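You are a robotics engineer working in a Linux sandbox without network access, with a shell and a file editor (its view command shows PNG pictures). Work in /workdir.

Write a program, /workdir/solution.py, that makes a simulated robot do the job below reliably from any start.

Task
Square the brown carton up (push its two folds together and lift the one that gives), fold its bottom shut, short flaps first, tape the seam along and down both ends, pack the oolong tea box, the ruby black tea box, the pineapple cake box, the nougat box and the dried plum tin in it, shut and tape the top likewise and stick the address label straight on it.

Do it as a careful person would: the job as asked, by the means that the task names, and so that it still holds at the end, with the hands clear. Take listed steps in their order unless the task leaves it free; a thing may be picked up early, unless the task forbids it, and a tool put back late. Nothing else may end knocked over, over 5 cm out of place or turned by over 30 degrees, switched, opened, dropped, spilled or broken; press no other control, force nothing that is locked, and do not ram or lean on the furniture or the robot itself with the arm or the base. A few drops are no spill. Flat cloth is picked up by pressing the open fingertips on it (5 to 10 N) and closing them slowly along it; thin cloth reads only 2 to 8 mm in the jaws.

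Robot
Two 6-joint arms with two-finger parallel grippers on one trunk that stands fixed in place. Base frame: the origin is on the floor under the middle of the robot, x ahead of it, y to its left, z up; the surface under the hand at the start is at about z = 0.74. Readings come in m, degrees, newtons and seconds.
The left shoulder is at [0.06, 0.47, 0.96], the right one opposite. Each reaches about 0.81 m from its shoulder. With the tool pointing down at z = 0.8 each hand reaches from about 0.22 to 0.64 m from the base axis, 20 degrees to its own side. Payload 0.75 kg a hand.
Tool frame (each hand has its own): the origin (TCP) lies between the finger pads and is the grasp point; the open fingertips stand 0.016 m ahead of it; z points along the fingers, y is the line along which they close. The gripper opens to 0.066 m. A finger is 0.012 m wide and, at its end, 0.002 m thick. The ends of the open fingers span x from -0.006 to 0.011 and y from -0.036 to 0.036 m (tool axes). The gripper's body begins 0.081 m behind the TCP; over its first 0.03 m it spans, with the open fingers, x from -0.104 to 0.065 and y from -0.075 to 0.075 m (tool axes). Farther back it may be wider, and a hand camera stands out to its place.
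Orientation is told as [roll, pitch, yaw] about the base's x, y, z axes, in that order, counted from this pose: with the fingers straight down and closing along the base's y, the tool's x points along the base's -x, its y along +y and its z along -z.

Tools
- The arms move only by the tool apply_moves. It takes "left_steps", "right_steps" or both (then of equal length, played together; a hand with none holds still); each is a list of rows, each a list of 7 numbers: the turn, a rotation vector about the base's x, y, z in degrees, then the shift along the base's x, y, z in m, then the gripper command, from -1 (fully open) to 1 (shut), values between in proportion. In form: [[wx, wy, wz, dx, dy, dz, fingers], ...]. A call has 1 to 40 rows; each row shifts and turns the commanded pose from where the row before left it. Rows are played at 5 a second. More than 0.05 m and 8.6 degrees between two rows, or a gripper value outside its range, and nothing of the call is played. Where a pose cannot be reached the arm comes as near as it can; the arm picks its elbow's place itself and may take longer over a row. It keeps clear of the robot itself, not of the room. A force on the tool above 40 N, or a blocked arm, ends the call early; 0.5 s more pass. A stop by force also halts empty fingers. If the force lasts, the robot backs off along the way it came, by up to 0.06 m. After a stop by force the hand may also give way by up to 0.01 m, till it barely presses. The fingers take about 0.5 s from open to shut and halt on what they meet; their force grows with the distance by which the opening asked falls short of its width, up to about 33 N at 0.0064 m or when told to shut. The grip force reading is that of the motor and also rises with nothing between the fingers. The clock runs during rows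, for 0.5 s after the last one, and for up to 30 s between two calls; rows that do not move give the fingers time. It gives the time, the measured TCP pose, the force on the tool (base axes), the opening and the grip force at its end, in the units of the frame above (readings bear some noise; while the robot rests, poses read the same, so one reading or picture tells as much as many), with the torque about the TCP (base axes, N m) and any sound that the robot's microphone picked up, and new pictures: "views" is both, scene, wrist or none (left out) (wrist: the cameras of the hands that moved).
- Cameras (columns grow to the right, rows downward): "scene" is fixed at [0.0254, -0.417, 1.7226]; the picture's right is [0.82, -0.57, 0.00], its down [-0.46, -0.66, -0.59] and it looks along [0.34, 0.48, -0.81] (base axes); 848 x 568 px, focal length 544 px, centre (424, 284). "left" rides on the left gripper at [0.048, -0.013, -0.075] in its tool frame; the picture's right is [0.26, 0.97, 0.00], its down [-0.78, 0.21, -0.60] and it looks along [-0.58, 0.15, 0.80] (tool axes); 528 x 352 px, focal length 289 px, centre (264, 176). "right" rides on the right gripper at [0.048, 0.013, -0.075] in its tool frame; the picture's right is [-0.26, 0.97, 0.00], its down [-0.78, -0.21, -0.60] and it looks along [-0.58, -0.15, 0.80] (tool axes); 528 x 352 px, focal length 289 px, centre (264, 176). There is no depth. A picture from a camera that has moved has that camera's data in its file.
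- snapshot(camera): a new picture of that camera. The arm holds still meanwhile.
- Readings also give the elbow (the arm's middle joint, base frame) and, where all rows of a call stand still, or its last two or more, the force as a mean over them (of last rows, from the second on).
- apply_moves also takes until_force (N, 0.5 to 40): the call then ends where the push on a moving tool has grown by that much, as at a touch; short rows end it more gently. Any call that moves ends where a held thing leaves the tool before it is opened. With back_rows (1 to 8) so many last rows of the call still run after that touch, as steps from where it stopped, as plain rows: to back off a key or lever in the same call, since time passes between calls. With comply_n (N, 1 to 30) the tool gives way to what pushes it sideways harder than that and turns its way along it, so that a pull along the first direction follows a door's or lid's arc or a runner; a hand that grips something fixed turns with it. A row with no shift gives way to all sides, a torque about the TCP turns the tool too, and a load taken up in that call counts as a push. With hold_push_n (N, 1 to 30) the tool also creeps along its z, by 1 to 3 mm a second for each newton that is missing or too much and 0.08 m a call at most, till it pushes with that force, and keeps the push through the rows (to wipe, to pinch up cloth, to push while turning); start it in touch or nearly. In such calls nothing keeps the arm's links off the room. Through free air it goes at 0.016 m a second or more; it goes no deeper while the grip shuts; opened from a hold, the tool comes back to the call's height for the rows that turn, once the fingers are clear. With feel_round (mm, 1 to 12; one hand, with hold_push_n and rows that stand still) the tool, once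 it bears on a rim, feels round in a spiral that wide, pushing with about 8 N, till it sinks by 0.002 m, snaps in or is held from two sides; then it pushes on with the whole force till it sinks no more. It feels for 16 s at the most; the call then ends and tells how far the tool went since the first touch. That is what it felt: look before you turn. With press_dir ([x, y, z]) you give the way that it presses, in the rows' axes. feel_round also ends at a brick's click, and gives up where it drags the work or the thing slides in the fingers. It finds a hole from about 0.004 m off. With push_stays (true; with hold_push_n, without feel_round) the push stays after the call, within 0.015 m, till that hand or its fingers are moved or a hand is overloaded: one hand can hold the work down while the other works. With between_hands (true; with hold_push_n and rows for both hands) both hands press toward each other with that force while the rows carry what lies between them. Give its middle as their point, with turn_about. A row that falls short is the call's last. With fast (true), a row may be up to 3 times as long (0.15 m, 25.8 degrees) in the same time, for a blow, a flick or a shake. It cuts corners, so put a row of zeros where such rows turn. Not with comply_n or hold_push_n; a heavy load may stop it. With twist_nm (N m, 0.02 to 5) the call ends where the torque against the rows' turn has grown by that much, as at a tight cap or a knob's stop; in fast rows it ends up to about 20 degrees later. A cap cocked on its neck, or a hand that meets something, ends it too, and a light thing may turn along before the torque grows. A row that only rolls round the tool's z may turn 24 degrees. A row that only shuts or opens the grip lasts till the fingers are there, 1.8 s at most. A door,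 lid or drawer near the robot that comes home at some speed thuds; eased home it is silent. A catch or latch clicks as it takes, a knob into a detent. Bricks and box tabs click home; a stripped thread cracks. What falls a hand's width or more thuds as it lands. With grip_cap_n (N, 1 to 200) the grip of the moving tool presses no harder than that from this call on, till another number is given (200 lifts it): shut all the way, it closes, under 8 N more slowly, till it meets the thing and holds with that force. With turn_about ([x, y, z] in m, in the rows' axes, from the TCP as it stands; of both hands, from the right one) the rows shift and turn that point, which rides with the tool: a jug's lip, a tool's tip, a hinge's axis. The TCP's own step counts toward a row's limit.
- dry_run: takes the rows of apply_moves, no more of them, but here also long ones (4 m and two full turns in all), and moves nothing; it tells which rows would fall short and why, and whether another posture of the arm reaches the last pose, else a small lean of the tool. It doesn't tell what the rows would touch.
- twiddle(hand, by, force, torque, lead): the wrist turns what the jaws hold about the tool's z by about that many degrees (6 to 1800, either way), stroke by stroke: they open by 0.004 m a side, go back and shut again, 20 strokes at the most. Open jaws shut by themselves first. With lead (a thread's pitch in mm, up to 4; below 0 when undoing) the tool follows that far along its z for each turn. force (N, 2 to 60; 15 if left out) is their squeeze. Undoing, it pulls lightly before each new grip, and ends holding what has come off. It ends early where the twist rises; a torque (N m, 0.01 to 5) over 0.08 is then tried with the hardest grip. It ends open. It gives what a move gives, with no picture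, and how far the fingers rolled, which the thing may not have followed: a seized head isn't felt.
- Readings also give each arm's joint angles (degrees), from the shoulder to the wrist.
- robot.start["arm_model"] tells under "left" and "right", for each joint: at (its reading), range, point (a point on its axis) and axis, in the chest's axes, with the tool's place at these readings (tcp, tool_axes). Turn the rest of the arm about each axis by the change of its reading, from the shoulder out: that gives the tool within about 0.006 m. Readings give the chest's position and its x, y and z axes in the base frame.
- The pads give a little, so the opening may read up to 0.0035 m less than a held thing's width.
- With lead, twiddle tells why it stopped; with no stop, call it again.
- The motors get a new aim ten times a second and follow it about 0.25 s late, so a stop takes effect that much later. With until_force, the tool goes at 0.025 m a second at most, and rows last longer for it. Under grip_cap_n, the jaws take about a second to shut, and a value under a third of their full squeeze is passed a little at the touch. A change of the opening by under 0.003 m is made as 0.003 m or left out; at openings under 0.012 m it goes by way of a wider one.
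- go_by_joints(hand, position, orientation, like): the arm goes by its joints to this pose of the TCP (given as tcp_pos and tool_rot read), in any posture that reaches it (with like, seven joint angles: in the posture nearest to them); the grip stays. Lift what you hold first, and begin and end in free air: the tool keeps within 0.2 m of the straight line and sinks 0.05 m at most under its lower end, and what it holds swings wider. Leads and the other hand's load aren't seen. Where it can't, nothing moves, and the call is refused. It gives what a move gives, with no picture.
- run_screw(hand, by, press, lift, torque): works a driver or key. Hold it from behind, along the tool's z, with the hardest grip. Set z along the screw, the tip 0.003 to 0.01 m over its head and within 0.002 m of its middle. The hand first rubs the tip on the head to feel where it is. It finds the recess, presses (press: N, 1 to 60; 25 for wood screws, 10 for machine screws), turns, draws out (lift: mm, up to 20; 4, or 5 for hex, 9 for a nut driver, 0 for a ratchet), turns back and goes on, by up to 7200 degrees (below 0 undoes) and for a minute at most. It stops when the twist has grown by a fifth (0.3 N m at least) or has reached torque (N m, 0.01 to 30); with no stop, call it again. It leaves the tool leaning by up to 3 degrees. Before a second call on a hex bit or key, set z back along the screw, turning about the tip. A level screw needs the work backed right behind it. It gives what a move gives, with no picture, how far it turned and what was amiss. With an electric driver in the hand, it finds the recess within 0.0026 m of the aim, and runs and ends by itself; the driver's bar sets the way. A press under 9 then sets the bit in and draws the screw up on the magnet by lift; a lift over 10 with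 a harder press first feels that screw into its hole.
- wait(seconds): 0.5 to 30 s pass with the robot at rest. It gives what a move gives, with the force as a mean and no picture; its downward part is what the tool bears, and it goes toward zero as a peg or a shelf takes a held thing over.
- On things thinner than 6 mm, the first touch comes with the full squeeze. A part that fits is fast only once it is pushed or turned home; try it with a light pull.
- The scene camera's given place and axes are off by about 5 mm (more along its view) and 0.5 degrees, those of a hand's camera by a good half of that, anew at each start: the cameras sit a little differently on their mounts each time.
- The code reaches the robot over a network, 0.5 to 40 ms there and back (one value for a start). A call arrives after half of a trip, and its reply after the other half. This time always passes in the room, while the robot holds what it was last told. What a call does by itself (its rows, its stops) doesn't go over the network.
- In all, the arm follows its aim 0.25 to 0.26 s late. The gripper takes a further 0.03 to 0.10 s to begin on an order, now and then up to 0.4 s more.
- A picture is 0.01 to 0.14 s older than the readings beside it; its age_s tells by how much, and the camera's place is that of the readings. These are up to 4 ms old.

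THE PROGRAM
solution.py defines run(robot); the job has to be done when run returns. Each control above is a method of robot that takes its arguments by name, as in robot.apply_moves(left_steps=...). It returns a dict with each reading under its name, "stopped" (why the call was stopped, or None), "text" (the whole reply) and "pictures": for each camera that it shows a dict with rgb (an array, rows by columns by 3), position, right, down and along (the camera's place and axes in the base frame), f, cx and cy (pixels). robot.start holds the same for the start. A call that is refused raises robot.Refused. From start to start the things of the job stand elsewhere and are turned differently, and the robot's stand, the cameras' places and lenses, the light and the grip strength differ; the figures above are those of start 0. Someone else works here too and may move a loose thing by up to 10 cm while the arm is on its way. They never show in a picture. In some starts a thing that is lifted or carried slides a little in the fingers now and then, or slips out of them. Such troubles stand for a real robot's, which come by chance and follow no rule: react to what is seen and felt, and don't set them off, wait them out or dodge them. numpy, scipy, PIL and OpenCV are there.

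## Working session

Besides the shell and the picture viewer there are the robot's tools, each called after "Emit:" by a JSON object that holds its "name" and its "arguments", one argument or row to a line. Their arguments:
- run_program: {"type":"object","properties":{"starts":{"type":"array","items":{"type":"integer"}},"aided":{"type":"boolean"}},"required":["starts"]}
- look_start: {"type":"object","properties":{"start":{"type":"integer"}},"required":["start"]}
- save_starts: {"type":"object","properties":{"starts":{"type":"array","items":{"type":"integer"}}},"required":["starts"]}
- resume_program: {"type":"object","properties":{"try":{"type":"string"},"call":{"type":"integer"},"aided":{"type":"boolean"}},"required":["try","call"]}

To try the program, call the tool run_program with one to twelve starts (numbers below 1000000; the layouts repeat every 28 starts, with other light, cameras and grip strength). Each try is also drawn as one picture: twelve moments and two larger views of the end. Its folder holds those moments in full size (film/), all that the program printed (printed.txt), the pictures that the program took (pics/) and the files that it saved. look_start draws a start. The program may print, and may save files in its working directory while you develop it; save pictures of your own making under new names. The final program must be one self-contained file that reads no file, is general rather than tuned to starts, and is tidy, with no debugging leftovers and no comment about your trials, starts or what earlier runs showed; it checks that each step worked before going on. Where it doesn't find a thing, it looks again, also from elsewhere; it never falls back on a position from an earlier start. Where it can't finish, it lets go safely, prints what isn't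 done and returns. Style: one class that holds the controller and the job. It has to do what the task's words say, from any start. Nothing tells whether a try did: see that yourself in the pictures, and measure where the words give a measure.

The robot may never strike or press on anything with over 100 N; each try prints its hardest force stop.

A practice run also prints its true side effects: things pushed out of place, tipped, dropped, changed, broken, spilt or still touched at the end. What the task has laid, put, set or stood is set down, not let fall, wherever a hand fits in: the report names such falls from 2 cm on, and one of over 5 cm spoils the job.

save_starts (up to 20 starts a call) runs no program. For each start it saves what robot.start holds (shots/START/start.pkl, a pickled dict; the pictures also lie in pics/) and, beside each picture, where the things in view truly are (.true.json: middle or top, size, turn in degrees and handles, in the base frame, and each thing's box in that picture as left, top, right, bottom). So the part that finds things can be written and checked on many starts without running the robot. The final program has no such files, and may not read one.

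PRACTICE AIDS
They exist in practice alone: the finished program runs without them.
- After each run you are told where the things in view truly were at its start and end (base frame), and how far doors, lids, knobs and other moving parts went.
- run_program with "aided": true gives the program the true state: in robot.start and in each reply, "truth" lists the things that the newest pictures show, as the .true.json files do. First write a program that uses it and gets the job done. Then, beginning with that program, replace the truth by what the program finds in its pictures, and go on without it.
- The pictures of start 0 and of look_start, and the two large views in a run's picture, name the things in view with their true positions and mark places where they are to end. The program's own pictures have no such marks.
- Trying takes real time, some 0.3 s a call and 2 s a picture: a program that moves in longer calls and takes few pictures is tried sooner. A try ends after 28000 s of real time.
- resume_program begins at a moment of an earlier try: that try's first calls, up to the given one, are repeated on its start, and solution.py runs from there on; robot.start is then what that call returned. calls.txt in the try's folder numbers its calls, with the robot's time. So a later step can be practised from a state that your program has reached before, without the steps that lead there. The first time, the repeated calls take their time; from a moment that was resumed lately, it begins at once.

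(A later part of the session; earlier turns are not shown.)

```bash
cd /workdir && cat src/d_square.py src/e_fold.py
```

```text
    # ------------------------------------------------------------------ the job: finding the things

    def get_ready(self):
        views = self.survey()
        self.calibrate(views)
        middle = vec(0.45, 0.05, TABLE)

        def again(target):
            return itertools.chain([views], self.looks(target))

        flat = carton(FLAT, [0] * 4, True)
        x, y, yaw = self.locate("carton", again(middle), ["card"], lambda p: moved(lying(*p, FLAT), flat),
                                (0.47, 0.1, 0), (0.12, 0.2, 25))
        self.edge = self.locate("table's edge", again(middle), ["table"],
                                lambda p: [block((p[0], 0.7), (y - 0.5, y + 0.4), (TABLE,))], [x - 0.2], [0.07], least=0.1)[0]
        self.gun_home = self.see_gun(again(vec(x, y - 0.37, TABLE)), placed(x + 0.15, y - 0.42, 0), 0.1)
        self.lane, self.stock, self.feeder = y - HALF_WIDTH, vec(x - 0.01, y + 0.26, BOARD), placed(x - 0.02, y - 0.54, 0, 0.815)
        self.box, self.skew, self.lean = placed(x, y, yaw), FLAT, {}

    def see_lying_carton(self, looks=None, guess=None):
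        guess = self.box if guess is None else guess
        x, y, yaw, self.skew = self.locate(
            "carton", looks or self.looks(apply(guess, (0, -0.06, TABLE + 0.03))), ["card"],
            lambda p: moved(lying(*p), carton(p[3], [0] * 4, True)),
            (*guess[:2, 3], yaw_of(guess), self.skew), (0.05, 0.05, 10, 2 if self.skew < 5 else 15),
            least=0.5 if self.skew < 5 else 0.42)
        self.box = placed(x, y, yaw)
        return self.box

    def see_carton(self, looks=None, loose=12, skew=90):
        """Updates the standing carton's place, skew and upper flaps."""
        x, y = self.box[:2, 3]
        found = self.locate("carton", looks or self.looks(vec(x, y, self.top() - 0.02)), ["card"],
                            lambda p: moved(placed(*p[:3], TABLE), carton(p[3], p[4:], self.legs)),
                            (x, y, yaw_of(self.box), skew, *self.flaps), (0.025, 0.025, 8, loose / 2 if self.legs else 1, *[loose] * 4),
                            least=0.3 if min(self.flaps) < -20 else 0.45)
        self.box, self.skew, self.flaps = placed(*found[:3]), found[3], found[4:]

    def see_gun(self, looks, guess, spread=0.05):
        def rest(x, y, yaw, error=0.0):
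            return placed(x, y, yaw, TABLE + 0.029 + error) @ pose(-GRIP)

        found = self.locate("tape gun", looks, ["scarlet"], lambda p: gun(rest(*p), roll=False),
                            (*apply(guess, GRIP)[:2], yaw_of(guess), 0), (spread, spread, 20, 0.004), least=0.5)
        return rest(*found[:3])

    def top(self):
        """The height of the shut flaps' outer face."""
        return TABLE + WALL + (LEG + 0.002 if self.legs else 0.004)

    # ------------------------------------------------------------------ the job: squaring up

    def open_out(self):
        """Pushes the flat carton's folds together and lifts the right one until the walls stand."""
        low, floor = vec(-0.02, HALF_LENGTH, TABLE + CARD), dict.fromkeys(HANDS, 0.0)

        def finger(hand, point, lean):
            return self.box @ pose(point + floor[hand] * Z) @ turn(Y, -15) @ tip((0, 0, 0), bearing(-90 * SIDE[hand], 90 - lean), -X)

        def diagonal(angle):
            return vec(0, -2 * HALF_LENGTH - 2 * HALF_WIDTH * cos(angle), 2 * HALF_WIDTH * sin(angle))

        def pushing(angle, force, aside=0.0):
            push = self.box[:3, :3] @ unit(diagonal(angle)) * force
            fold = low + (0, -np.interp(angle, (56, 66, 80), (0.006, 0.085, 0.1)), 0)
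            rise, lean = np.interp(angle, (48, 56, 90), (-0.001, 0.008, 0.018)), np.interp(angle, (48, 98), (22, 52))
            left = finger("left", fold + (0, 0.002 + aside, rise), lean)
            right = finger("right", fold + diagonal(angle) - (0, 0.004 + aside, 0.005 + 0.005 * sin(angle)), 10)
            return dict(left=self.pressing("left", left, push * (1, 1, 0) - 3 * Z * (angle < 30)),
                        right=self.pressing("right", right, -push))

        def span():
            return np.linalg.norm(apply(self.where("left"), 0.016 * Z) - apply(self.where("right"), 0.016 * Z))

        def beside(height):
            return dict(left=finger("left", low + (0, 0.011, height - 0.002), 10),
                        right=finger("right", low + (0, diagonal(FLAT)[1] - 0.019, height - 0.002), 5))

        self.see_lying_carton()
        if self.skew > 24:
            return
        self.opening.update(left=0, right=0)
        self.travel(**{hand: [T, beside(0)[hand]] for hand, T in beside(0.12).items()})
        self.approach(self.box, lambda _: beside(0.033), self.see_lying_carton)
        floor.update(self.touch_down(beside(0)))
        angle = start = FLAT if self.skew < 6 else self.skew
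        force = 19
        with contextlib.suppress(Trouble):
            self.move(**pushing(start, 3), speed=0.04)
            self.move(**pushing(start, force), speed=0.04)
            extra = span() - np.linalg.norm(diagonal(start))
            for angle in (a for a in (14, 26, 38, 48, 56, 66, 78, 88, 98) if a > start):
                for _ in range(3):
                    self.move(**pushing(angle, force), speed=0.05)
                    excess = span() - extra - np.linalg.norm(diagonal(angle))
                    force = np.clip(force + 300 * excess, 5, 25 if angle < 50 else 18)
                    if excess < 0.005:
                        break
                if excess > 0.015:
                    break
        for back, part in ((88, 0.9), (78, 0.8), (66, 0.6), (56, 0.4), (48, 0.2), (38, 0)):
            if back < angle:
                self.move(**pushing(back, force * part), speed=0.07)
        self.move(**{hand: [T, shift(z=0.14) @ T] for hand, T in pushing(np.clip(angle - 20, start, 28), 0, 0.012).items()}, speed=0.08)
        self.box, self.skew = self.box @ shift(y=-0.02), max(start, 0.43 * angle)
        self.see_lying_carton()
        if self.skew < 24:
            raise Trouble("the carton did not give")

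    @staticmethod
    def pinching(hand, box, skew, lean):
        """The pose that pinches a long upper flap of the carton, whose foot has this pose."""
        along = np.interp(lean, (28, 57), (0.058, 0.035)) - HALF_WIDTH * cos(skew)
        point = SIDE[hand] * vec(HALF_WIDTH * sin(skew) + CARD / 2, along, 0)
        return box @ tool(point + (LEG + WALL + FLAP - 0.024) * Z, bearing(-90 * SIDE[hand], 90 - lean), SIDE[hand] * Y)

    def stand_up(self):
        """Takes the opened carton by its back bottom flap and stands it on its top flaps."""
        if self.legs:
            return self.see_carton(skew=self.skew + 7)
        if self.lean:
            self.see_lying_carton()
        skew, depth = self.skew, HALF_WIDTH * sin(self.skew) + CARD
        start = lying(*self.box[:2, 3], yaw_of(self.box), skew) @ shift(x=-depth)
        goal = placed(self.edge + 0.13, np.clip(0.02, self.lane - 0.06, self.lane + 0.02), 0, TABLE) @ shift(x=-depth)
        step = difference(start @ turn(Y, 90), shift(x=-0.03) @ goal)
        upright = turn_about(apply(goal, (2 * depth, 0, LEG + WALL)), Y, 12)

        def tipped(angle, lift, lean):
            part = max(0, angle - 20) / 70
            foot = shift(z=lift) @ advanced(start @ turn(Y, 90), step * part) @ turn(Y, angle - 90) @ shift(x=depth)
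            return self.pinching("left", foot, skew, lean)

        def path(lean):
            stops = ((0, 0.032, 0.13, 35), (0, 0.032, 0.018, 35), (0, 0, 0.004, 33), (14, 0, 0, 24))
            entering = [pose(tipped(angle, 0, lean)[:3, 3] + out * start[:3, 2] + up * Z, tipped(pitch, 0, lean)[:3, :3])
                        for angle, out, up, pitch in stops]
            standing = self.pinching("left", goal @ shift(depth, 0, 0.001), skew, lean)
            return [*entering, *(tipped(angle, 0.016 + angle / 9000, lean) for angle in range(24, 80, 11)),
                    *(shift(x, 0, z) @ upright @ standing for x, z in ((-0.03, 0.02), (-0.015, 0.005))), standing]

        self.lean["left"] = easiest("left", (28, 33, 38, 44, 52), path)
        way = path(self.lean["left"])
        self.opening["left"] = OPEN
        self.park("right")
        self.travel(left=way)
        self.move(left=shift(z=0.03) @ way[1])
        self.settle("left")
        self.move(left=way[1:4], speed=0.06)
        self.jaws(left=0)
        if not 0.0008 < self.width("left") < 0.012:
            raise Trouble("the fingers missed the carton's flap")
        self.move(left=way[4:], speed=0.08, spin=22)
        self.box, self.legs, self.flaps = placed(*goal[:2, 3], 0) @ shift(x=depth), True, np.zeros(4)
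        self.see_carton(self.looks(apply(self.box, (self.top() - 0.02) * Z), ["right"]), skew=skew + 7)

    def overbend(self, to, place):
        """Shears the standing carton past square, so that it springs back to square, and sets it at place."""
        def pins(hand, lean):
            skews = [*np.linspace(self.skew, to, 10), *np.linspace(to, 90, 5)[1:]]
            poses = [self.pinching(hand, shift(z=TABLE + 0.002) @ box, skew, lean)
                     for box, skew in [*zip(itertools.repeat(self.box), skews), (place, 90)]]
            return [shift(0, 0.06 * SIDE[hand], 0.075) @ poses[0], *poses, shift(z=0.08) @ poses[-1]]

        def through(part, **options):
            self.move(**{hand: pins(hand, self.lean[hand])[part] for hand in HANDS}, **options)

        free = [hand for hand in HANDS if self.opening[hand] > 0]
        for hand in free:
            self.lean[hand], self.opening[hand] = easiest(hand, (40, 46, 34, 52), lambda lean: pins(hand, lean)), 0.05
        self.travel(**{hand: pins(hand, self.lean[hand]) for hand in free})
        through(slice(1, 2), speed=0.08)
        self.jaws(left=0, right=0)
        if not all(0.0008 < self.width(hand) < 0.012 for hand in HANDS):
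            raise Trouble("the fingers missed the carton's flaps")
        through(slice(2, 11), speed=0.07, dwell=10)
        through(slice(11, 16), speed=0.07)
        self.settle(*HANDS, within=0.004)
        self.jaws(left=0.025, right=0.025)
        through(slice(16, 17), speed=0.1)
        self.box = place
        self.see_carton(loose=20)

    def square_up(self):
        """Overbends the carton, by as much as it sprang back before, until it stays square."""
        spring = 55
        for within in (3.5, 4.5, 6, 7):
            to = 90 + spring * np.sign(90 - self.skew)
            self.overbend(to, self.folding_place())
            if abs(self.skew - 90) < within:
                return
            spring = min(abs(to - self.skew), 74)
        raise Trouble("the carton does not stay square")

    def folding_place(self):
        return placed(max(0.385, self.edge + 0.1), np.clip(0.04, self.lane - 0.07, self.lane + 0.08), 0)

    # ------------------------------------------------------------------ the job: folding the flaps

    def holding(self, x=0.0, height=0.0, azimuth=-90):
        """The left hand's pose with a fingertip on each long flap."""
        return self.box @ tip((x, 0.06, self.top() + height), bearing(azimuth, 28), -Z)

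    def wedging(self, x=0.0, y=0.0, z=0.0):
        """The left hand's pose, or so far from it, with a fingertip on the right short flap and a finger's back on the left one."""
        return self.box @ shift(0.04 + x, y - 0.017, self.top() - 0.032 + z) @ turn(Y, -12) @ tip((0, 0, 0), bearing(-90, 65), -X)

    def fold_short_flaps(self):
        """Folds both short flaps in at once. The left hand stays on them."""
        def short(hand, inward, height, lean):
            point = (0, SIDE[hand] * (HALF_LENGTH - inward), self.top() + height)
            return self.box @ tip(point, bearing(-90 * SIDE[hand], 90 - lean), -X)

        sweep = [(-0.085, 0.114, 45), (-0.085, 0.014, 45), (-0.045, 0.026, 45), (-0.01, 0.046, 30), (0.03, 0.046, 22),
                 (0.04, 0.019, 22), (0.04, -0.018, 22), (0.036, -0.046, 22)]
        paths = {hand: [short(hand, *stop) for stop in sweep] for hand in HANDS}
        self.opening.update(left=0, right=0)
        self.travel(**paths)
        self.move(**{hand: paths[hand][1] for hand in HANDS})
        self.settle(*HANDS)
        self.move(**{hand: paths[hand][2:] for hand in HANDS}, speed=0.06, dwell=5)
        self.move([short("left", 0.04, -0.006, 22), short("left", 0.04, 0.054, 15)],
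                  [short("right", 0.04, -0.018, 30), short("right", 0.04, -0.018, 48)])
        self.opening["left"] = OPEN
        self.move(left=self.wedging(y=0.015, z=0.075))
        self.move(left=[self.wedging(y=0.015, z=0.03), self.wedging()], speed=0.05)
        self.move(right=[short("right", 0, 0.024, 50), short("right", -0.04, 0.064, 50)])

    def bending(self, hand, angle, out=0.0, down=0.0):
        """The pose that pinches a long flap from its end: the back one for the left hand, the front one for the right."""
        side = SIDE[hand]
        hinge = self.box @ shift(x=side * (HALF_WIDTH + CARD / 2), z=self.top() - 0.0025 - down) @ turn(Y, -side * angle)
        return hinge @ tool((0, side * (0.096 + out), 0.056), bearing(-90 * side, 17), side * Z)

    def bend_flap(self, hand, start, end):
        """Takes a long flap between the open fingers, raises it if it is spread, pinches it and bends it in."""
        upright = self.bending(hand, max(start, 0))
        path = [pose(self.bending(hand, start, out)[:3, 3], upright[:3, :3]) for out in (0.06, 0)] + [upright]
        path += [self.bending(hand, angle, down=0.003) for angle in np.linspace(max(start, 0), end, 9)]
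        self.opening[hand] = 0.045 if start > -15 else OPEN
        self.travel(**{hand: path + [self.bending(hand, 76)]})
        self.move(**{hand: path[1:3]}, speed=0.07)
        self.jaws(**{hand: 0}, grip_cap_n=200)
        if not 0.0008 < self.width(hand) < 0.012:
            raise Trouble("the fingers missed a long flap")
        self.move(**{hand: path[3:]}, speed=0.05, dwell=3)

    def fold_long_flaps(self):
        """Bends the long flaps in with a pinch, as the light carton would slide off a push. The left hand stays on them."""
        def pushing(angle, y=0.0):
            x, z = HALF_WIDTH + CARD - OPEN / 2 - 0.058 * sin(angle), 0.004 + 0.058 * cos(angle)
            return self.box @ shift(y=y) @ inverse(self.box) @ self.holding(x, z, -98)

        bent = 76 if self.legs else 63
        self.bend_flap("right", self.flaps[0], 36)
        self.move(left=[self.wedging(0.015, 0.005, 0.03), self.wedging(0.01, 0.04, 0.12), self.wedging(0.01, 0.16, 0.12)])
        self.move(right=[self.bending("right", angle, down=0.003) for angle in (52, bent)], speed=0.05)
        self.bend_flap("left", self.flaps[2], 78)
        self.move(left=[self.bending("left", angle) for angle in (58, 38)], speed=0.06)
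        self.jaws(left=0.04)
        self.move(left=self.bending("left", 30, 0.06))
        self.opening["left"] = OPEN
        self.move(left=[pushing(-5, 0.09), pushing(-5)])
        self.move(left=[*map(pushing, (15, 32, 48)), self.holding(0, 0.032), self.holding(0, 0.005 + 0.045 * cos(bent))], speed=0.05)
        self.jaws(right=0.008)
        self.move(right=self.bending("right", bent + 2, 0.07), speed=0.06)
        self.move(self.holding(0, -0.008), shift(0, -0.03, 0.08) @ self.bending("right", 45, 0.07), speed=0.08)
        self.flaps, self.covered = np.full(4, 90.0), np.zeros(3, bool)
        views = next(self.looks(vec(*self.box[:2, 3], self.top() - 0.03), ["right"]))
        self.see_carton([views])
        if self.gaping(views[0]):
            raise Trouble("the flaps did not fold shut")

    def fold(self):
        if self.load["right"]:
            self.put_gun_back()
        if self.bent:
            self.see_carton(loose=40)
            self.spread_flaps()
        self.bent = True
        self.fold_short_flaps()
        self.fold_long_flaps()

    def gaping(self, view):
        """Whether the view shows a gap in the middle of the carton's shut face."""
        patch = block(np.linspace(-0.045, 0.045, 45), np.linspace(-0.035, 0.02, 12), (self.top(),))
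        light = np.log(sample(np.float32(view["rgb"]), project(view, apply(self.box, patch))[0][None])[0] + 10)
        return (np.abs(light - np.median(light, 0)).max(1) > 0.4).mean() > 0.11

    # ------------------------------------------------------------------ the job: taping

    def in_hand(self, swivel=None, play=None):
        """The gun's pose in the right hand. It swivels between the pads, and tilts by the jaws' play."""
        swivel, play = self.swivel if swivel is None else swivel, self.droop if play is None else play
        return turn(Y, -swivel - 90) @ turn(Z, play) @ pose(-GRIP - self.slid)

    def see_gun_in_hand(self):
        """Shows the gun to the cameras, beside the carton, and finds how it sits in the fingers."""
        def shape(p):
            return gun(self.where("right") @ turn(Y, -p[0] - 90) @ turn(Z, p[1]) @ pose(-GRIP - p[2:]))

        def looks():
            for y, slope in ((-0.21, 45), (-0.19, 35), (-0.23, 55)):
                self.move(right=self.rolling(y, 0.06, slope), dwell=2)
                yield [self.view(camera) for camera in (*HANDS, "scene")]

        if self.width("right") < 0.012:
            self.load["right"] = None
            raise Trouble("the tape gun has slipped out")
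        found = self.locate("tape gun in the hand", looks(), ["maroon", "amber"], shape,
                            (self.swivel, self.droop, -0.021, 0.002, 0), (6, 1, 0.004, 0.003, 0.006), within=2, least=0.28)
        self.swivel, self.droop, self.slid = found[0], found[1], found[2:]

    def leaning(self, rest, bank, swivel, height=0.0):
        """The right hand's pose while the gun is raised from its resting pose about its nose; bank 90 is flat."""
        return shift(z=height) @ rest @ turn_about(NOSE, Y, 90 - bank) @ inverse(self.in_hand(swivel))

    def take_gun(self):
        """Grips the lying gun's handle and lets the gun swivel under its weight until it hangs ahead of the fingers."""
        if self.load["right"]:
            self.put_gun_back()
        self.slid, self.droop, rest = 0.011 * Z, 0.0, self.gun_home
        rest = self.see_gun(self.looks(apply(rest, (-0.16, 0.04, 0)), ["right"], 0.33), rest)
        self.opening["right"] = 0.046
        self.travel(right=[self.leaning(rest, 90, 90, 0.1), self.leaning(rest, 32, -3)])
        rest = self.approach(rest, lambda T: dict(right=self.leaning(T, 90, 90, 0.06)), self.see_gun)
        self.descend("right", self.leaning(rest, 90, 90), 0.012)
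        self.jaws(right=0, grip_cap_n=200)
        if not 0.012 < self.width("right") < 0.028:
            raise Trouble("the fingers missed the tape gun")
        if not self.gun_used:
            self.gun_home, self.gun_used = rest, True
        self.load["right"], self.swivel = "tape gun", -3
        self.move(right=[self.leaning(rest, bank, 1.6 * bank - 54) for bank in (75, 60, 45, 32)], speed=0.08)
        self.move(right=self.leaning(rest, 32, -3, 0.12))
        hanging, tilt = self.aim("right"), 24
        self.swivel, self.droop, self.slid = -28, -0.8, -0.021 * X
        for _ in range(3):
            self.move(right=hanging @ turn(Y, -tilt), spin=20)
            self.see_gun_in_hand()
            if self.swivel < -27.5:
                break
            tilt, self.swivel = tilt + self.swivel + 31, -31

    def put_gun_back(self):
        self.slid[2] = 0.011
        self.move(right=self.leaning(self.gun_home, 15, self.swivel, 0.08))
        self.move(right=[self.leaning(self.gun_home, 15 + 75 * k, self.swivel + (80 - self.swivel) * k, 0.002)
                         for k in np.linspace(0, 1, 6)], speed=0.07)
        self.jaws(right=0.04)
        self.load["right"] = None
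        self.move(right=shift(z=0.1) @ self.aim("right"), speed=0.08)

    def rolling(self, y, height, slope, play=None, box=None):
        """The right hand's pose with the roller's axis there over the seam, and the gun's nose sloping down to the left."""
        axes = np.column_stack([bearing(90, slope), bearing(90, slope - 90), X])
        return ((self.box if box is None else box) @ pose((0, y, self.top() + height), axes)
                @ inverse(self.in_hand(play=play)))

    def roll(self, *stops, speed=0.04):
        """Takes the roller through these stops, and steers it back over the seam at each. The arm flexes with the slope."""
        for stop in stops:
            self.move(right=self.rolling(*stop, box=self.box @ shift(x=self.steer)), speed=speed, spin=12)
            off = (inverse(self.box) @ self.where("right") @ self.in_hand())[0, 3] - self.aside - FLEX * (stop[2] - 45)
            self.steer = np.clip(self.steer - 0.7 * off, self.aside - 0.02, self.aside + 0.02)

    def hover(self, *stops):
        """Takes the roller through free air, and lines it up at the last stop."""
        self.steer, self.heard = self.aside + FLEX * (stops[-1][2] - 45), []
        self.move(right=[self.rolling(*stop, box=self.box @ shift(x=self.steer)) for stop in stops])
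        self.settle("right", at=self.in_hand()[:3, 3], within=0.003)

    def behind(self, gap, height=-0.05, box=None):
        """The left hand's pose with both open fingertips at the carton's left end."""
        return (self.box if box is None else box) @ tip((0, END + gap, self.top() + height), bearing(-90, 35), -Z)

    def steadying(self, height):
        return self.box @ tip((-0.048, 0.06, self.top() + height), bearing(-35, 35), -Z) @ turn(Z, 45) @ shift(y=0.011)

    def slid_to(self, y):
        return placed(self.box[0, 3], y, 0)

    def tape_right_end(self, place, aside):
        """Slides the carton to place between the left hand and the roller, rolls down its right end and cuts."""
        self.opening["left"], self.aside = OPEN, aside - 0.006
        self.travel(left=[self.behind(0.04, 0.04), self.behind(0.025), self.behind(0, box=place)])
        self.move(left=self.behind(0.025))
        self.move(left=self.behind(0), speed=0.04)
        self.roll((-END - 0.02, -0.026, 27, -4), (-SIDING, -0.024, 27, -PLAY), speed=0.02)
        self.box, self.droop = place, -PLAY
        self.move(self.behind(0), self.rolling(-SIDING, -0.024, 27, -PLAY, place @ shift(x=self.steer)), speed=0.05)
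        self.roll(*[(-SIDING, height, 27, -PLAY) for height in (-0.002, -0.025, -0.05)], speed=0.02)
        slope = easiest("right", (58, 52, 46), lambda s: [self.rolling(-SIDING, -0.05, s, -PLAY)], self.plan["right"])
        self.roll((-SIDING - 0.002, -0.05, slope, -PLAY), (-END - 0.03, -0.04, 42, -PLAY))
        self.move([self.behind(0.025), self.behind(0.04, 0.06)],
                  [self.rolling(-END - 0.04, -0.02, 40), self.rolling(-0.21, 0.06, 45)], speed=0.08)

    def tack(self):
        """Tapes from the middle to the right end while the left hand holds the flaps shut. The tape rips as it goes down."""
        for self.aside in (-0.003, -0.012, 0.006, -0.02, 0.014):
            self.hover((0, 0.04, 48))
            self.roll((0.005, DECK, 48, PLAY), (-0.025, DECK, 44, PLAY), (-0.07, DECK + 0.003, 32, PLAY))
            if self.heard.count("rip") > 1:
                self.tacked = True
                self.roll((-END - 0.014, DECK + 0.005, 27, PLAY), (-END - 0.034, -0.024, 27, -3), speed=0.02)
                self.move(left=self.holding(0, 0.04))
                self.tape_right_end(self.box, self.aside)
                return
            self.move(right=[self.rolling(-0.09, 0.035, 36), self.rolling(-0.21, 0.06, 45)], speed=0.06)
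            self.see_gun_in_hand()
        raise Trouble("the tape does not take on the seam")

    def push_box(self):
        """Pushes the shut carton to the right, until the gun reaches its left end."""
        place = easiest("right", [self.slid_to(y) for y in np.arange(-0.04, -0.17, -0.005)], lambda box: [
            self.rolling(END, -0.042, 78, PLAY, box), self.rolling(END + 0.04, 0.05, 45, box=box)])
        if place[1, 3] < self.box[1, 3] - 0.01:
            self.opening["left"] = OPEN
            self.travel(left=[self.behind(0.04, 0.06), self.behind(0.004, box=place)])
            self.move(self.behind(0.025), self.rolling(-0.21, 0.06, 45, box=place))
            self.move(left=[self.behind(0.006), self.behind(0.004, box=place)], speed=0.05)
            self.box = place
            self.move(left=[self.behind(0.025), self.behind(0.04, 0.06)])
            self.see_carton(self.looks(vec(*place[:2, 3], self.top() - 0.03), ["left"]), 6)

    def strip(self, aside, until):
        """Tapes up the left end, unless that is covered, and along the seam until this place."""
        self.see_gun_in_hand()
        self.opening["left"], self.aside = 0.02, aside - 0.002
        self.travel(left=[self.steadying(0.05), self.steadying(0)])
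        self.move(left=self.steadying(-0.013), speed=0.03)
        if self.covered[0]:
            self.hover((0, 0.06, 45), (END - 0.006, 0.04, 46))
            self.roll((END - 0.004, DECK, 46, PLAY), (0.08, DECK, 46, PLAY))
        else:
            self.hover((0, 0.06, 45), (END + 0.04, 0.05, 45), (END + 0.04, 0, 50), (END + 0.038, -0.042, 70))
            self.aside = aside - 0.005
            self.roll((SIDING, -0.042, 78, PLAY), (SIDING, -0.005, 70, PLAY), (SIDING + 0.004, 0.007, 60, PLAY),
                      (END - 0.008, DECK + 0.007, 50, PLAY), (0.08, DECK, 47, PLAY), speed=0.02)
        self.aside, self.droop = aside, -2
        self.roll(*[(y, DECK, 43 + 50 * y, PLAY) for y in np.linspace(0.08, until, 4)[1:]])
        self.move(right=[self.rolling(until - 0.005, 0.04, 42), self.rolling(-0.21, 0.06, 45)], speed=0.08)
        self.move(left=self.steadying(0.05))

    def taped(self, views):
        """Where along the left end, the seam and the right end the views show tape."""
        down, along = np.arange(0.006, 0.037, 0.005), np.linspace(-0.104, 0.104, 27)
        found = []
        for normal, line in ((Y, END * Y - down[:, None] * Z), (Z, along[:, None] * Y), (-Y, -END * Y - down[:, None] * Z)):
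            points = apply(self.box @ shift(z=self.top()), line[:, None] + vec(-0.012, 0.012, -0.045, 0.045)[:, None] * X)
            found.append(np.zeros(len(line), bool))
            for view in views:
                if unit(view["pose"][:3, 3] - points[0, 0]) @ self.box[:3, :3] @ normal > 0.15:
                    rgb = sample(cv2.GaussianBlur(np.float32(view["rgb"]), (0, 0), 1), project(view, points)[0]) + 1
                    warmth = np.log(rgb[..., 0] / rgb[..., 2])
                    found[-1] |= (warmth[:, :2].min(1) - warmth[:, 2:].max(1) > 0.055) & (warmth[:, 2:].max(1) > 0.25)
        return found

    def inspect_tape(self, hands):
        """Whether these hands' cameras see tape on the left end, the seam and the right end."""
        views = next(self.looks(apply(self.box, self.top() * Z), hands, 0.38))
        self.see_carton([views], 6)
        self.travel(**{hand: [self.watching(hand, apply(self.box, (0, SIDE[hand] * END, self.top() - 0.02)), 0.27, 38)]
                       for hand in hands})
        return np.array([found.mean() for found in self.taped(views + [self.view(hand) for hand in hands])]) > (0.8, 0.92, 0.8)

    def close(self):
        """Folds the flaps shut and tapes them. Takes up where an earlier go left off."""
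        if self.tacked:
            self.see_carton(self.looks(apply(self.box, (self.top() - 0.03) * Z), ["left"]), 6)
        else:
            self.fold()
        self.attempt(self.take_gun, ["right"])
        if not self.tacked:
            self.tack()
        for again, aside in enumerate((-0.003, -0.003, -0.01, 0.004)):
            if not self.covered[:2].all():
                self.push_box()
                self.strip(aside, 0.06 if self.covered[1] else -END + 0.006 if again else -0.03)
                self.covered |= self.inspect_tape(["left"])
        self.aside = -0.003
        self.hover((-0.21, 0.06, 45), (-END - 0.04, 0.02, 32), (-END - 0.036, -0.024, 27))
        self.tape_right_end(self.slid_to(self.folding_place()[1, 3]), -0.003)
        self.put_gun_back()
        self.covered = self.inspect_tape(HANDS)
        if not self.covered.all():
            raise Doubt("the tape is not seen to cover the seam and both ends")
```

```bash
cd /workdir && cat src/f_pack.py src/g_work.py; cat dev/run.py dev/drv_main.py build.sh
```

```text
    # ------------------------------------------------------------------ the job: packing

    @staticmethod
    def clamping(hand, middle, angle, gap):
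        """The pose with one fingertip at an end of the carton, which is turned by the angle about its long axis."""
        side = SIDE[hand]
        T = turn(Z, 42 * side) @ tip((0, 0, 0), -side * Y, Z)
        return middle @ turn(Y, 46 + 0.91 * angle) @ shift(y=side * (END + gap)) @ pose(0.012 * T[:3, 1] * np.sign(T[1, 1] * side)) @ T

    def quarter_turn(self, before, after, place):
        """Turns the carton between two fingertips, which are so high above the table before and after."""
        step = difference(self.box, place)
        stops = [(self.box @ shift(z=TABLE + before), 0, gap) for gap in (0.02, -0.01)]
        stops += [(advanced(self.box, step * angle / 90) @ shift(z=TABLE + 0.155), angle, -0.01) for angle in range(0, 91, 10)]
        stops += [(place @ shift(z=TABLE + after - 0.002), 90, gap) for gap in (-0.01, 0.02)]
        paths = {hand: [self.clamping(hand, *stop) for stop in stops] for hand in HANDS}
        if self.opening["left"] == self.opening["right"] == 0.02:
            self.move(**{hand: [self.clamping(hand, self.box @ shift(z=TABLE + 0.11), angle, 0.025) for angle in range(90, -1, -15)]
                         for hand in HANDS})
        else:
            self.opening.update(left=0.02, right=0.02)
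            self.travel(**{hand: [self.clamping(hand, stops[2][0] @ shift(z=0.035), 0, 0.04), *paths[hand]] for hand in HANDS})
        self.move(**{hand: paths[hand][0] for hand in HANDS})
        self.settle(*HANDS)
        self.move(**{hand: paths[hand][1] for hand in HANDS}, speed=0.03)
        self.move(**{hand: paths[hand][2:-1] for hand in HANDS}, speed=0.06, spin=25)
        self.move(**{hand: paths[hand][-1] for hand in HANDS}, speed=0.05)
        self.box = place

    def turn_over(self):
        place = self.packing_place()
        self.quarter_turn(0.108, 0.0785, self.box)
        self.quarter_turn(0.0785, 0.0705, place)
        self.move(**{hand: self.clamping(hand, place @ shift(z=TABLE + 0.23), 90, 0.04) for hand in HANDS})
        self.legs = self.bent = self.tacked = False
        self.flaps = np.zeros(4)
        self.see_carton(loose=20)

    def spread_flaps(self):
        """Bends the top flaps outward, out of the hand's way."""
        sweep = [(0.03, 0.12), (0.03, 0.058), (-0.02, 0.05), (-0.045, 0.025), (-0.052, -0.012), (-0.055, 0.04), (-0.055, 0.12)]
        for across, half, opening, pitch in ((Y, HALF_LENGTH, OPEN, 62), (X, HALF_WIDTH, 0, 45)):
            paths = {hand: [self.box @ tip(SIDE[hand] * (half - inward) * across + (self.top() + height) * Z,
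                                           bearing(-90 * SIDE[hand], pitch), -Z) for inward, height in sweep] for hand in HANDS}
            self.opening.update(left=opening, right=opening)
            self.travel(**paths)
            self.move(**{hand: paths[hand][1:5] for hand in HANDS}, speed=0.06, dwell=8)
            self.move(**{hand: paths[hand][5:] for hand in HANDS})
        self.move(**{hand: shift(y=0.15 * SIDE[hand]) @ self.aim(hand) for hand in HANDS})
        self.flaps = np.full(4, -55.0)
        self.see_carton(loose=20)

    def packing_place(self):
        return placed(max(0.362, self.edge + 0.085), np.clip(0.3 * self.lane + 0.013, self.lane - 0.07, self.lane + 0.065), 0)

    def see_goods(self, name, looks, guess, spread, least=0.1, sure=0.45):
        """The pose of the thing's foot, and its size as it stands. It is looked for upright first,
        and in further views while its edges agree less than `sure`."""
        colour, (length, width, height), _ = GOODS[name]
        found = []
        for more, views in enumerate(looks):
            views = [dict(view, pose=inverse(guess) @ view["pose"]) for view in views]
            for size in [(length, width, height), (length, height, width), (width, height, length)][:3 if more else 1]:
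                place, tint, edges = match(views, colour, size, spread)
                if tint > least and edges > 0.45 and tint + edges > 0.58 + least:
                    found.append((edges, guess @ placed(*place[:2], wrap(place[2], 180) * (size[0] != size[1]), place[3]), size))
                    if edges > sure:
                        return found[-1][1:]
        if not found:
            raise Trouble(f"the {name} is not to be seen")
        return max(found, key=lambda sighting: sighting[0])[1:]

    def pick(self, name, foot, size):
        """Lifts the thing by its long sides, and notes the hand's pose in the thing's frame."""
        y = GOODS[name][2][1]
        grips = [shift(z=size[2] - 0.006) @ turn(Y, -lean) @ DOWN for lean in (min(17, 7 + 340 * abs(y)), *(22, 27) * (y < 0))]
        self.held = held = easiest("left", grips, lambda T: [self.setting(name, *stop) @ T for stop in ((0.8, 0.046), (1, 0))])

        def path(foot):
            return [foot @ held @ shift(z=-0.13), foot @ held, shift(z=CARRY) @ foot @ held, self.setting(name, 0, CARRY) @ held]

        def go_over(foot):
            yaws = (0, -35, 35, -70, 70) if size[0] == size[1] else (0, 180)
            foot = easiest("left", [foot @ turn(Z, yaw) for yaw in yaws], path)
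            self.travel(left=path(foot))
            return foot

        def see(looks, guess):
            foot = self.see_goods(name, looks, guess, (0.11, 0.11, 90))[0]
            if np.abs(difference(guess, foot) / (20, 20, 20, 0.03, 0.03, 0.03)).max() < 1:
                return foot
            self.move(left=guess @ held @ shift(z=-0.13))
            return go_over(foot)

        self.opening["left"] = OPEN
        foot = self.approach(go_over(foot), lambda T: dict(left=T @ held @ shift(0.035, 0, -0.065)), see)
        foot[2, 3] = (foot[2, 3] + BOARD) / 2
        self.move(left=foot @ held @ shift(z=-0.04))
        self.settle("left")
        self.descend("left", foot @ held, 0.01)
        self.jaws(left=0, grip_cap_n=16)
        if abs(self.width("left") - size[1]) > 0.007:
            raise Trouble(f"the fingers missed the {name}")
        self.load["left"], self.origin["left"] = name, foot @ held
        self.move(left=shift(z=CARRY) @ foot @ held)

    def setting(self, name, part, height, aside=0.0):
        """The thing's pose on this part of the way from the carton's middle to its place, tilted so that the hand clears the walls."""
        _, size, (x, y) = GOODS[name]
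        along = np.interp(part, (0.4, 0.8), (np.clip(y, -0.035, 0.052), y + aside)) + max(0, height - 0.14)
        tilt = turn_about((-size[1] / 2 * np.sign(x), 0, 0), Y, np.interp(height, (0.02, 0.12), (-17 * np.sign(x), -17 * (x > 0))))
        return self.box @ shift(part * x, along, BOARD + height) @ tilt @ turn(Z, 90 - 100 * height if y > 0.02 else -90)

    def set_down(self, name):
        self.move(left=self.setting(name, 0, CARRY) @ self.held, spin=35)
        self.move(left=self.setting(name, 0, 0.14) @ self.held)
        self.settle("left")
        view, held = self.view("right"), self.held
        self.see_carton(itertools.chain([[view, self.view("scene")]], self.watching_carton()), 4)
        with contextlib.suppress(Trouble):
            foot = self.see_goods(name, [[view]], self.where("left") @ inverse(held), (0.015, 0.015, 6), 0)[0]
            held = inverse(foot) @ self.where("left")
        self.move(left=self.setting(name, 0, 0.14) @ held)
        self.move(left=self.setting(name, 0.4, 0.07) @ held, speed=0.08)
        for aside in (0, 0.008, -0.008):
            self.move(left=[self.setting(name, *stop, aside) @ held for stop in ((0.8, 0.046), (1, 0.022))], speed=0.06)
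            if self.lag("left")[2] < 0.009:
                self.move(left=self.setting(name, 1, 0, aside) @ held, speed=0.06)
            if self.lag("left")[2] < 0.009:
                break
        kept = self.width("left") > 0.025
        self.jaws(left=self.width("left") + 0.009)
        self.load["left"] = None
        self.move(left=[self.setting(name, *stop) @ held for stop in ((1, 0.022), (0.4, 0.07), (0, 0.14), (0, CARRY))], speed=0.08)
        if not kept:
            raise Trouble(f"the {name} has slipped out")

    def watching_carton(self):
        return self.looks(apply(self.box, (self.top() - 0.02) * Z), ["right"])

    def find_goods(self, name):
        """Looks for the thing on its board, and else round the carton."""
        for around in (self.stock, vec(*self.box[:2, 3], BOARD)):
            with contextlib.suppress(Trouble):
                return self.see_goods(name, self.looks(around, ["left"]), pose(around), (0.22, 0.22, 90), sure=0.58)
        raise Doubt(f"the {name} is not to be seen")

    def pack(self, name):
        self.see_carton(self.watching_carton(), 4)
        if not self.load["left"]:
            foot, size = self.find_goods(name)
            if np.all(np.abs((inverse(self.box) @ foot)[:2, 3]) < (HALF_WIDTH, HALF_LENGTH)):
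                return
            self.pick(name, foot, size)
        self.set_down(name)

    # ------------------------------------------------------------------ the job: labelling

    def see_label(self, looks, guess, spread=(0.04, 0.04, 10)):
        height = guess[2, 3]
        found = self.locate("label", looks, ["white"], lambda p: label(placed(*p, height)),
                            (*guess[:2, 3], yaw_of(guess)), spread, least=0.4)
        return placed(*found, height)

    @staticmethod
    def peeling(sheet, slant, stops):
        """The right hand's poses that pinch the label's near end, each so far back, up and ahead."""
        return [sheet @ tool((ahead - 0.048, 0.018, height), bearing(-40, 18), -bearing(50, 0)) @ turn(Y, slant) @ shift(z=-0.011 - back)
                for back, height, ahead in stops]

    def taking(self, sheet, slant):
        return self.peeling(sheet, slant, ((0.032, 0.08, 0), (0.032, 0, 0), (0, 0, 0), (0, 0.06, 0), (0, 0.13, 0)))

    def laying(self, sheet, slant):
        return self.peeling(sheet, slant, ((0, 0.12, 0.012), (0, 0.07, 0.012), (0, 0.04, 0.008), (0, 0.025, 0.003), (0, 0.012, 0),
                                           (0, 0.005, 0), (0.015, 0.008, 0), (0.04, 0.012, 0), (0.06, 0.1, 0)))

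    def label_places(self):
        return [self.box @ placed(x, 0, 92, self.top()) for x in (-0.024, -0.012, 0)]

    def take_label(self):
        """Pinches the label's end that juts out over the feeder, at a slant that suits the whole way to the carton."""
        def way(slant):
            return self.taking(sheet, slant) + self.laying(self.label_places()[-1], slant)

        def clear_of_gun(slant):
            handle = apply(self.gun_home, np.linspace((-0.29, 0.032, 0), (0, 0.032, 0), 30))
            rail = np.concatenate([apply(T, block((-0.022, 0, 0.022), (-0.075, 0.075), (-0.075, -0.1))) for T in way(slant)[1:3]])
            return np.linalg.norm(handle[:, None] - rail, axis=2).min() > 0.026

        sheet = self.see_label(self.looks(self.feeder[:3, 3], ["right"], 0.33), self.feeder, (0.08, 0.08, 25))
        self.opening["right"] = 0.03
        self.slant = easiest("right", [*filter(clear_of_gun, (0, -8, 8, -16, 16, -24, 24, -32, 32))] or [-32], way)
        self.travel(right=way(self.slant))
        sheet = self.approach(sheet, lambda T: dict(right=self.taking(T, self.slant)[1]), self.see_label)
        path = self.taking(sheet, self.slant)
        self.move(right=path[2], speed=0.03)
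        self.settle("right")
        self.jaws(right=0, grip_cap_n=200)
        self.load["right"], self.origin["right"] = "label", path[2]
        self.move(right=path[3], speed=0.03)
        self.move(right=path[4])

    def stick_label(self):
        """Lays the label on the carton from its drooping end on. The left hand holds that end while the right one slips off."""
        def pressing(x, height):
            return sheet @ tip((x, 0, height), bearing(180, 55), -Z)

        self.see_carton(self.looks(apply(self.box, self.top() * Z), ["left"]), 4)
        sheet = easiest("right", self.label_places(), lambda T: self.laying(T, self.slant), self.plan["right"])
        self.opening["left"], path = 0, self.laying(sheet, self.slant)
        self.travel(left=[pressing(0.1, 0.1), pressing(0.035, 0)])
        self.move(right=path[0])
        self.move(right=path[1], speed=0.05)
        self.settle("right")
        self.move(right=path[2:6], speed=0.03)
        self.move(left=[pressing(0.035, 0.04), pressing(0.035, -0.005)], speed=0.04, dwell=3)
        self.jaws(right=0.012)
        self.load["right"], self.label_place = None, sheet
        self.move(right=path[6:8], speed=0.02)
        self.move(pressing(0.04, 0.04), path[8])

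    def rub_label(self):
        """Strokes the label down with trailing fingers while the left hand holds the carton."""
        stroke = [self.label_place @ tip((x, 0, height), bearing(0, 50), -Z)
                  for x, height in ((0.047, 0.025), (0.047, -0.005), (-0.056, -0.005), (-0.056, 0.025))]
        self.opening.update(left=OPEN, right=0)
        self.travel([self.behind(-0.012, 0.05), self.behind(-0.02, 0)], [shift(z=0.08) @ stroke[-1], *stroke])
        self.move(left=self.behind(-0.02, -0.009), speed=0.04)
        for self.opening["right"] in (0, 0.028, 0.056):
            self.move(right=stroke, speed=0.06)
        self.move(self.behind(0, 0.07), shift(z=0.08) @ stroke[-1])

    def label(self):
        if self.label_place is None:
            if not self.load["right"]:
                self.take_label()
            self.stick_label()
        self.rub_label()
        views = next(self.looks(self.label_place[:3, 3]))
        self.see_carton(itertools.chain([views], self.looks(self.label_place[:3, 3])), 4)
        found = inverse(self.box) @ self.see_label(itertools.chain([views], self.looks(self.label_place[:3, 3])), self.label_place)
        if abs(yaw_of(found) - 90) > 8 or abs(found[0, 3]) > HALF_WIDTH - 0.034:
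            raise Doubt("the label sits askew")

    # ------------------------------------------------------------------ the job as a whole

    def steps(self):
        return {"getting ready": self.get_ready, "opening the carton out": self.open_out, "standing it up": self.stand_up,
                "squaring it up": self.square_up, "closing its bottom": self.close, "turning it over": self.turn_over,
                "spreading its top flaps": self.spread_flaps,
                **{f"packing the {name}": functools.partial(self.pack, name) for name in GOODS},
                "closing its top": self.close, "labelling it": self.label}

    def attempt(self, step, hands=HANDS):
        """Does the step. After a trouble it withdraws these hands and begins the step again."""
        for last in (False, False, False, True):
            try:
                return step()
            except Trouble as trouble:
                if last:
                    raise
                print("trying again:", trouble)
                self.withdraw(hands)

    def let_go(self):
        """Puts down what the hands still carry, and takes them away."""
        self.withdraw()
        for hand in HANDS:
            with contextlib.suppress(Trouble):
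                if self.load[hand] == "tape gun":
                    self.put_gun_back()
                elif self.load[hand]:
                    self.move(**{hand: [shift(z=CARRY) @ self.origin[hand], self.origin[hand]]}, speed=0.08)
                    self.load[hand] = None
        self.withdraw()

    def work(self):
        steps, undone = self.steps(), []
        for number, (name, step) in enumerate(steps.items()):
            try:
                self.attempt(step)
            except Trouble as trouble:
                undone.append(f"{name} ({trouble})")
                self.let_go()
                if not isinstance(trouble, Doubt):
                    undone += list(steps)[number + 1:]
                    break
        print("Not done: " + "; ".join(undone) if undone else "The job is done.")


def run(robot):
    Job(robot).work()
"""dev harness around the final-style Job"""
import sys,os,pickle,time,glob,traceback
sys.path.insert(0,'/workdir/dev')
import built
from dev import *
built.print=lambda *a:log('#',*a)
_fit=built.fit;_match=built.match
class Rig(Dev):
    def __init__(s,robot,state=None):
        super().__init__(robot,state);s.quiet=False;built.fit=s.fit;built.match=s.match;s.nf=0
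    def fit(s,views,colours,shape,guess,spread,*a,**k):
        t=time.time();p,q,sd=_fit(views,colours,shape,guess,spread,*a,**k);s.nf+=1
        U=np.where(np.array(spread)<.3,1000,1)*np.ones(len(p));U[4:]=np.where(np.array(spread)[4:]<.09,1000,1)
        log(f'   fit{s.nf} {colours[0]} n{len(views)} {I(p*U)} q{q:.2f} sd{I(sd*U)}')
        pickle.dump(dict(views=views if len(views)<15 else views[-9:],colours=colours,parts=shape(p),start=shape(np.array(guess,float)),p=p,guess=guess,spread=spread,truth=s.truth,by=sys._getframe(2).f_code.co_name),open(f'fit{s.nf:03d}.pkl','wb'))
        if s.truth: s.tell()
        return p,q,sd
    def locate(s,name,looks,colours,shape,guess,spread,*a,**k):
        if FAKE:
            next(iter(looks));return np.array(s.robot.answer(s,name,guess),float)
        return super().locate(name,looks,colours,shape,guess,spread,*a,**k)
    def see_goods(s,name,looks,guess,spread,*a,**k):
        if FAKE:
            next(iter(looks))
            if spread[0]<.2: return guess.copy(),GOODS[name][1]
            p=s.robot.answer(s,name,guess);return placed(*p[:2],p[2]*('tin' not in name),BOARD),GOODS[name][1]
        s.frame=guess;T,size=super().see_goods(name,looks,guess,spread,*a,**k)
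        log('     ->',I(apply(T,(0,0,size[2]/2))*1000),round(yaw_of(T)),'guess',I(apply(guess,(0,0,size[2]/2))*1000));return T,size
    def match(s,views,colour,size,spread):
        p,c,q=_match(views,colour,size,spread);s.nf+=1
        log(f'   fit{s.nf} {colour} n{len(views)} {I(vec(*size)*1000)} {I(p*(1000,1000,1,1000))} c{c:.2f} q{q:.2f}');l,w,h=size
        pickle.dump(dict(views=views,colours=[colour],parts=moved(placed(*p),[drum(0,0,l/2,(0,h)) if l==w else block((-l/2,l/2),(-w/2,w/2),(0,h))]),p=p,truth=s.truth,frame=s.frame),open(f'fit{s.nf:03d}.pkl','wb'))
        if s.truth: s.tell()
        return p,c,q
    def view(s,camera):
        if FAKE: return dict(camera=camera)
        return super().view(camera)
    def see_gun_in_hand(s):
        super().see_gun_in_hand()
        if not FAKE and s.truth: s.gin=s.in_hand();log('   in hand',I(s.gin[:3,3]*1000));s.armed=1;s.B=s.box;s.see()
    def taped(s,views):
        if FAKE:
            s.nt=getattr(s,'nt',0)+1
            return np.array(((1,0,0),(1,1,0),(1,1,1))[min(s.nt-1,2) if 'TP' in os.environ else 2])[:,None]
        r=super().taped(views);log('   taped',*[''.join('.#'[int(x)] for x in a) for a in r]);s.nt=getattr(s,'nt',0)+1
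        pickle.dump(dict(views=views,box=s.box,legs=s.legs),open(f'taped{s.nt}.pkl','wb'));return r
    def gaping(s,view):
        if FAKE: return False
        r=super().gaping(view);log('   gaping',r);return r
    def put_gun_back(s):
        s.armed=0;super().put_gun_back()
    def tell(s):
        c=s.call;s.call=lambda *a,**k:None
        try: s.see()
        finally: del s.call
    def move(s,*a,**k):
        fr=sys._getframe(1)
        try: super().move(*a,**k)
        finally:
            if s.verbose and not FAKE and fr.f_code.co_name!='travel':
                s.st(f'{fr.f_code.co_name}',[h for h in HANDS if k.get(h) is not None])
                if s.verbose>1: s.B=getattr(s,'box',None);s.see(pic=s.verbose>2)
    def swing(s,h,q):
        if FAKE: s.robot.notes.append(f'swing {h[0]} {sys._getframe(2).f_code.co_name}')
        elif s.verbose: log('  swing',h,I(q))
        super().swing(h,q)
NAMES='ready opened stood square closed turned spread oolong ruby pineapple nougat dried closed2 labelled'.split()
def _fold(s):
    if s.__dict__.pop('skipfold',0): return
    Job.fold(s);s.skipfold=1;s.save('folded' if s.legs else 'folded2');del s.skipfold
Rig.fold=_fold
def _withdraw(s,hands=HANDS):
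    e=sys.exc_info()[1]
    if e: log('#   line',[x.lineno for x in traceback.extract_tb(e.__traceback__) if 'built' in x.filename])
    if not FAKE: s.see(pic=True)
    Job.withdraw(s,hands)
Rig.withdraw=_withdraw
def drive(robot,verbose=1,until=None,hook=None):
    """resumes after the last saved step"""
    b=None;done=-1
    if robot.start['time_s']>1:
        f=find(robot);b=Rig(robot,f);name=f.split('/st_')[1];done=NAMES.index({'folded':'square','folded2':'dried'}.get(name,name))
    b=b or Rig(robot)
    if hook: hook(b)
    for k,(n,f) in enumerate(zip(NAMES,b.steps().values())):
        if k<=done: continue
        b.verbose=verbose.get(n,1) if isinstance(verbose,dict) else verbose
        try: b.attempt(f)
        except Exception as e:
            log('FAILED',n,repr(e)[:300],'line',[x.lineno for x in traceback.extract_tb(e.__traceback__) if 'built' in x.filename]);b.see(pic=True)
            if not isinstance(e,Doubt): return b
            b.let_go()
        if b.truth and not FAKE: b.see()
        b.save(n)
        if n==until: break
    return b
import sys; sys.path.insert(0,'/workdir/dev')
from run import *
def run(robot):
    drive(robot,dict(closed=2,closed2=2,labelled=2))
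#!/bin/bash
cd /workdir; cat $(ls src/*.py | sort) > dev/built.py
```

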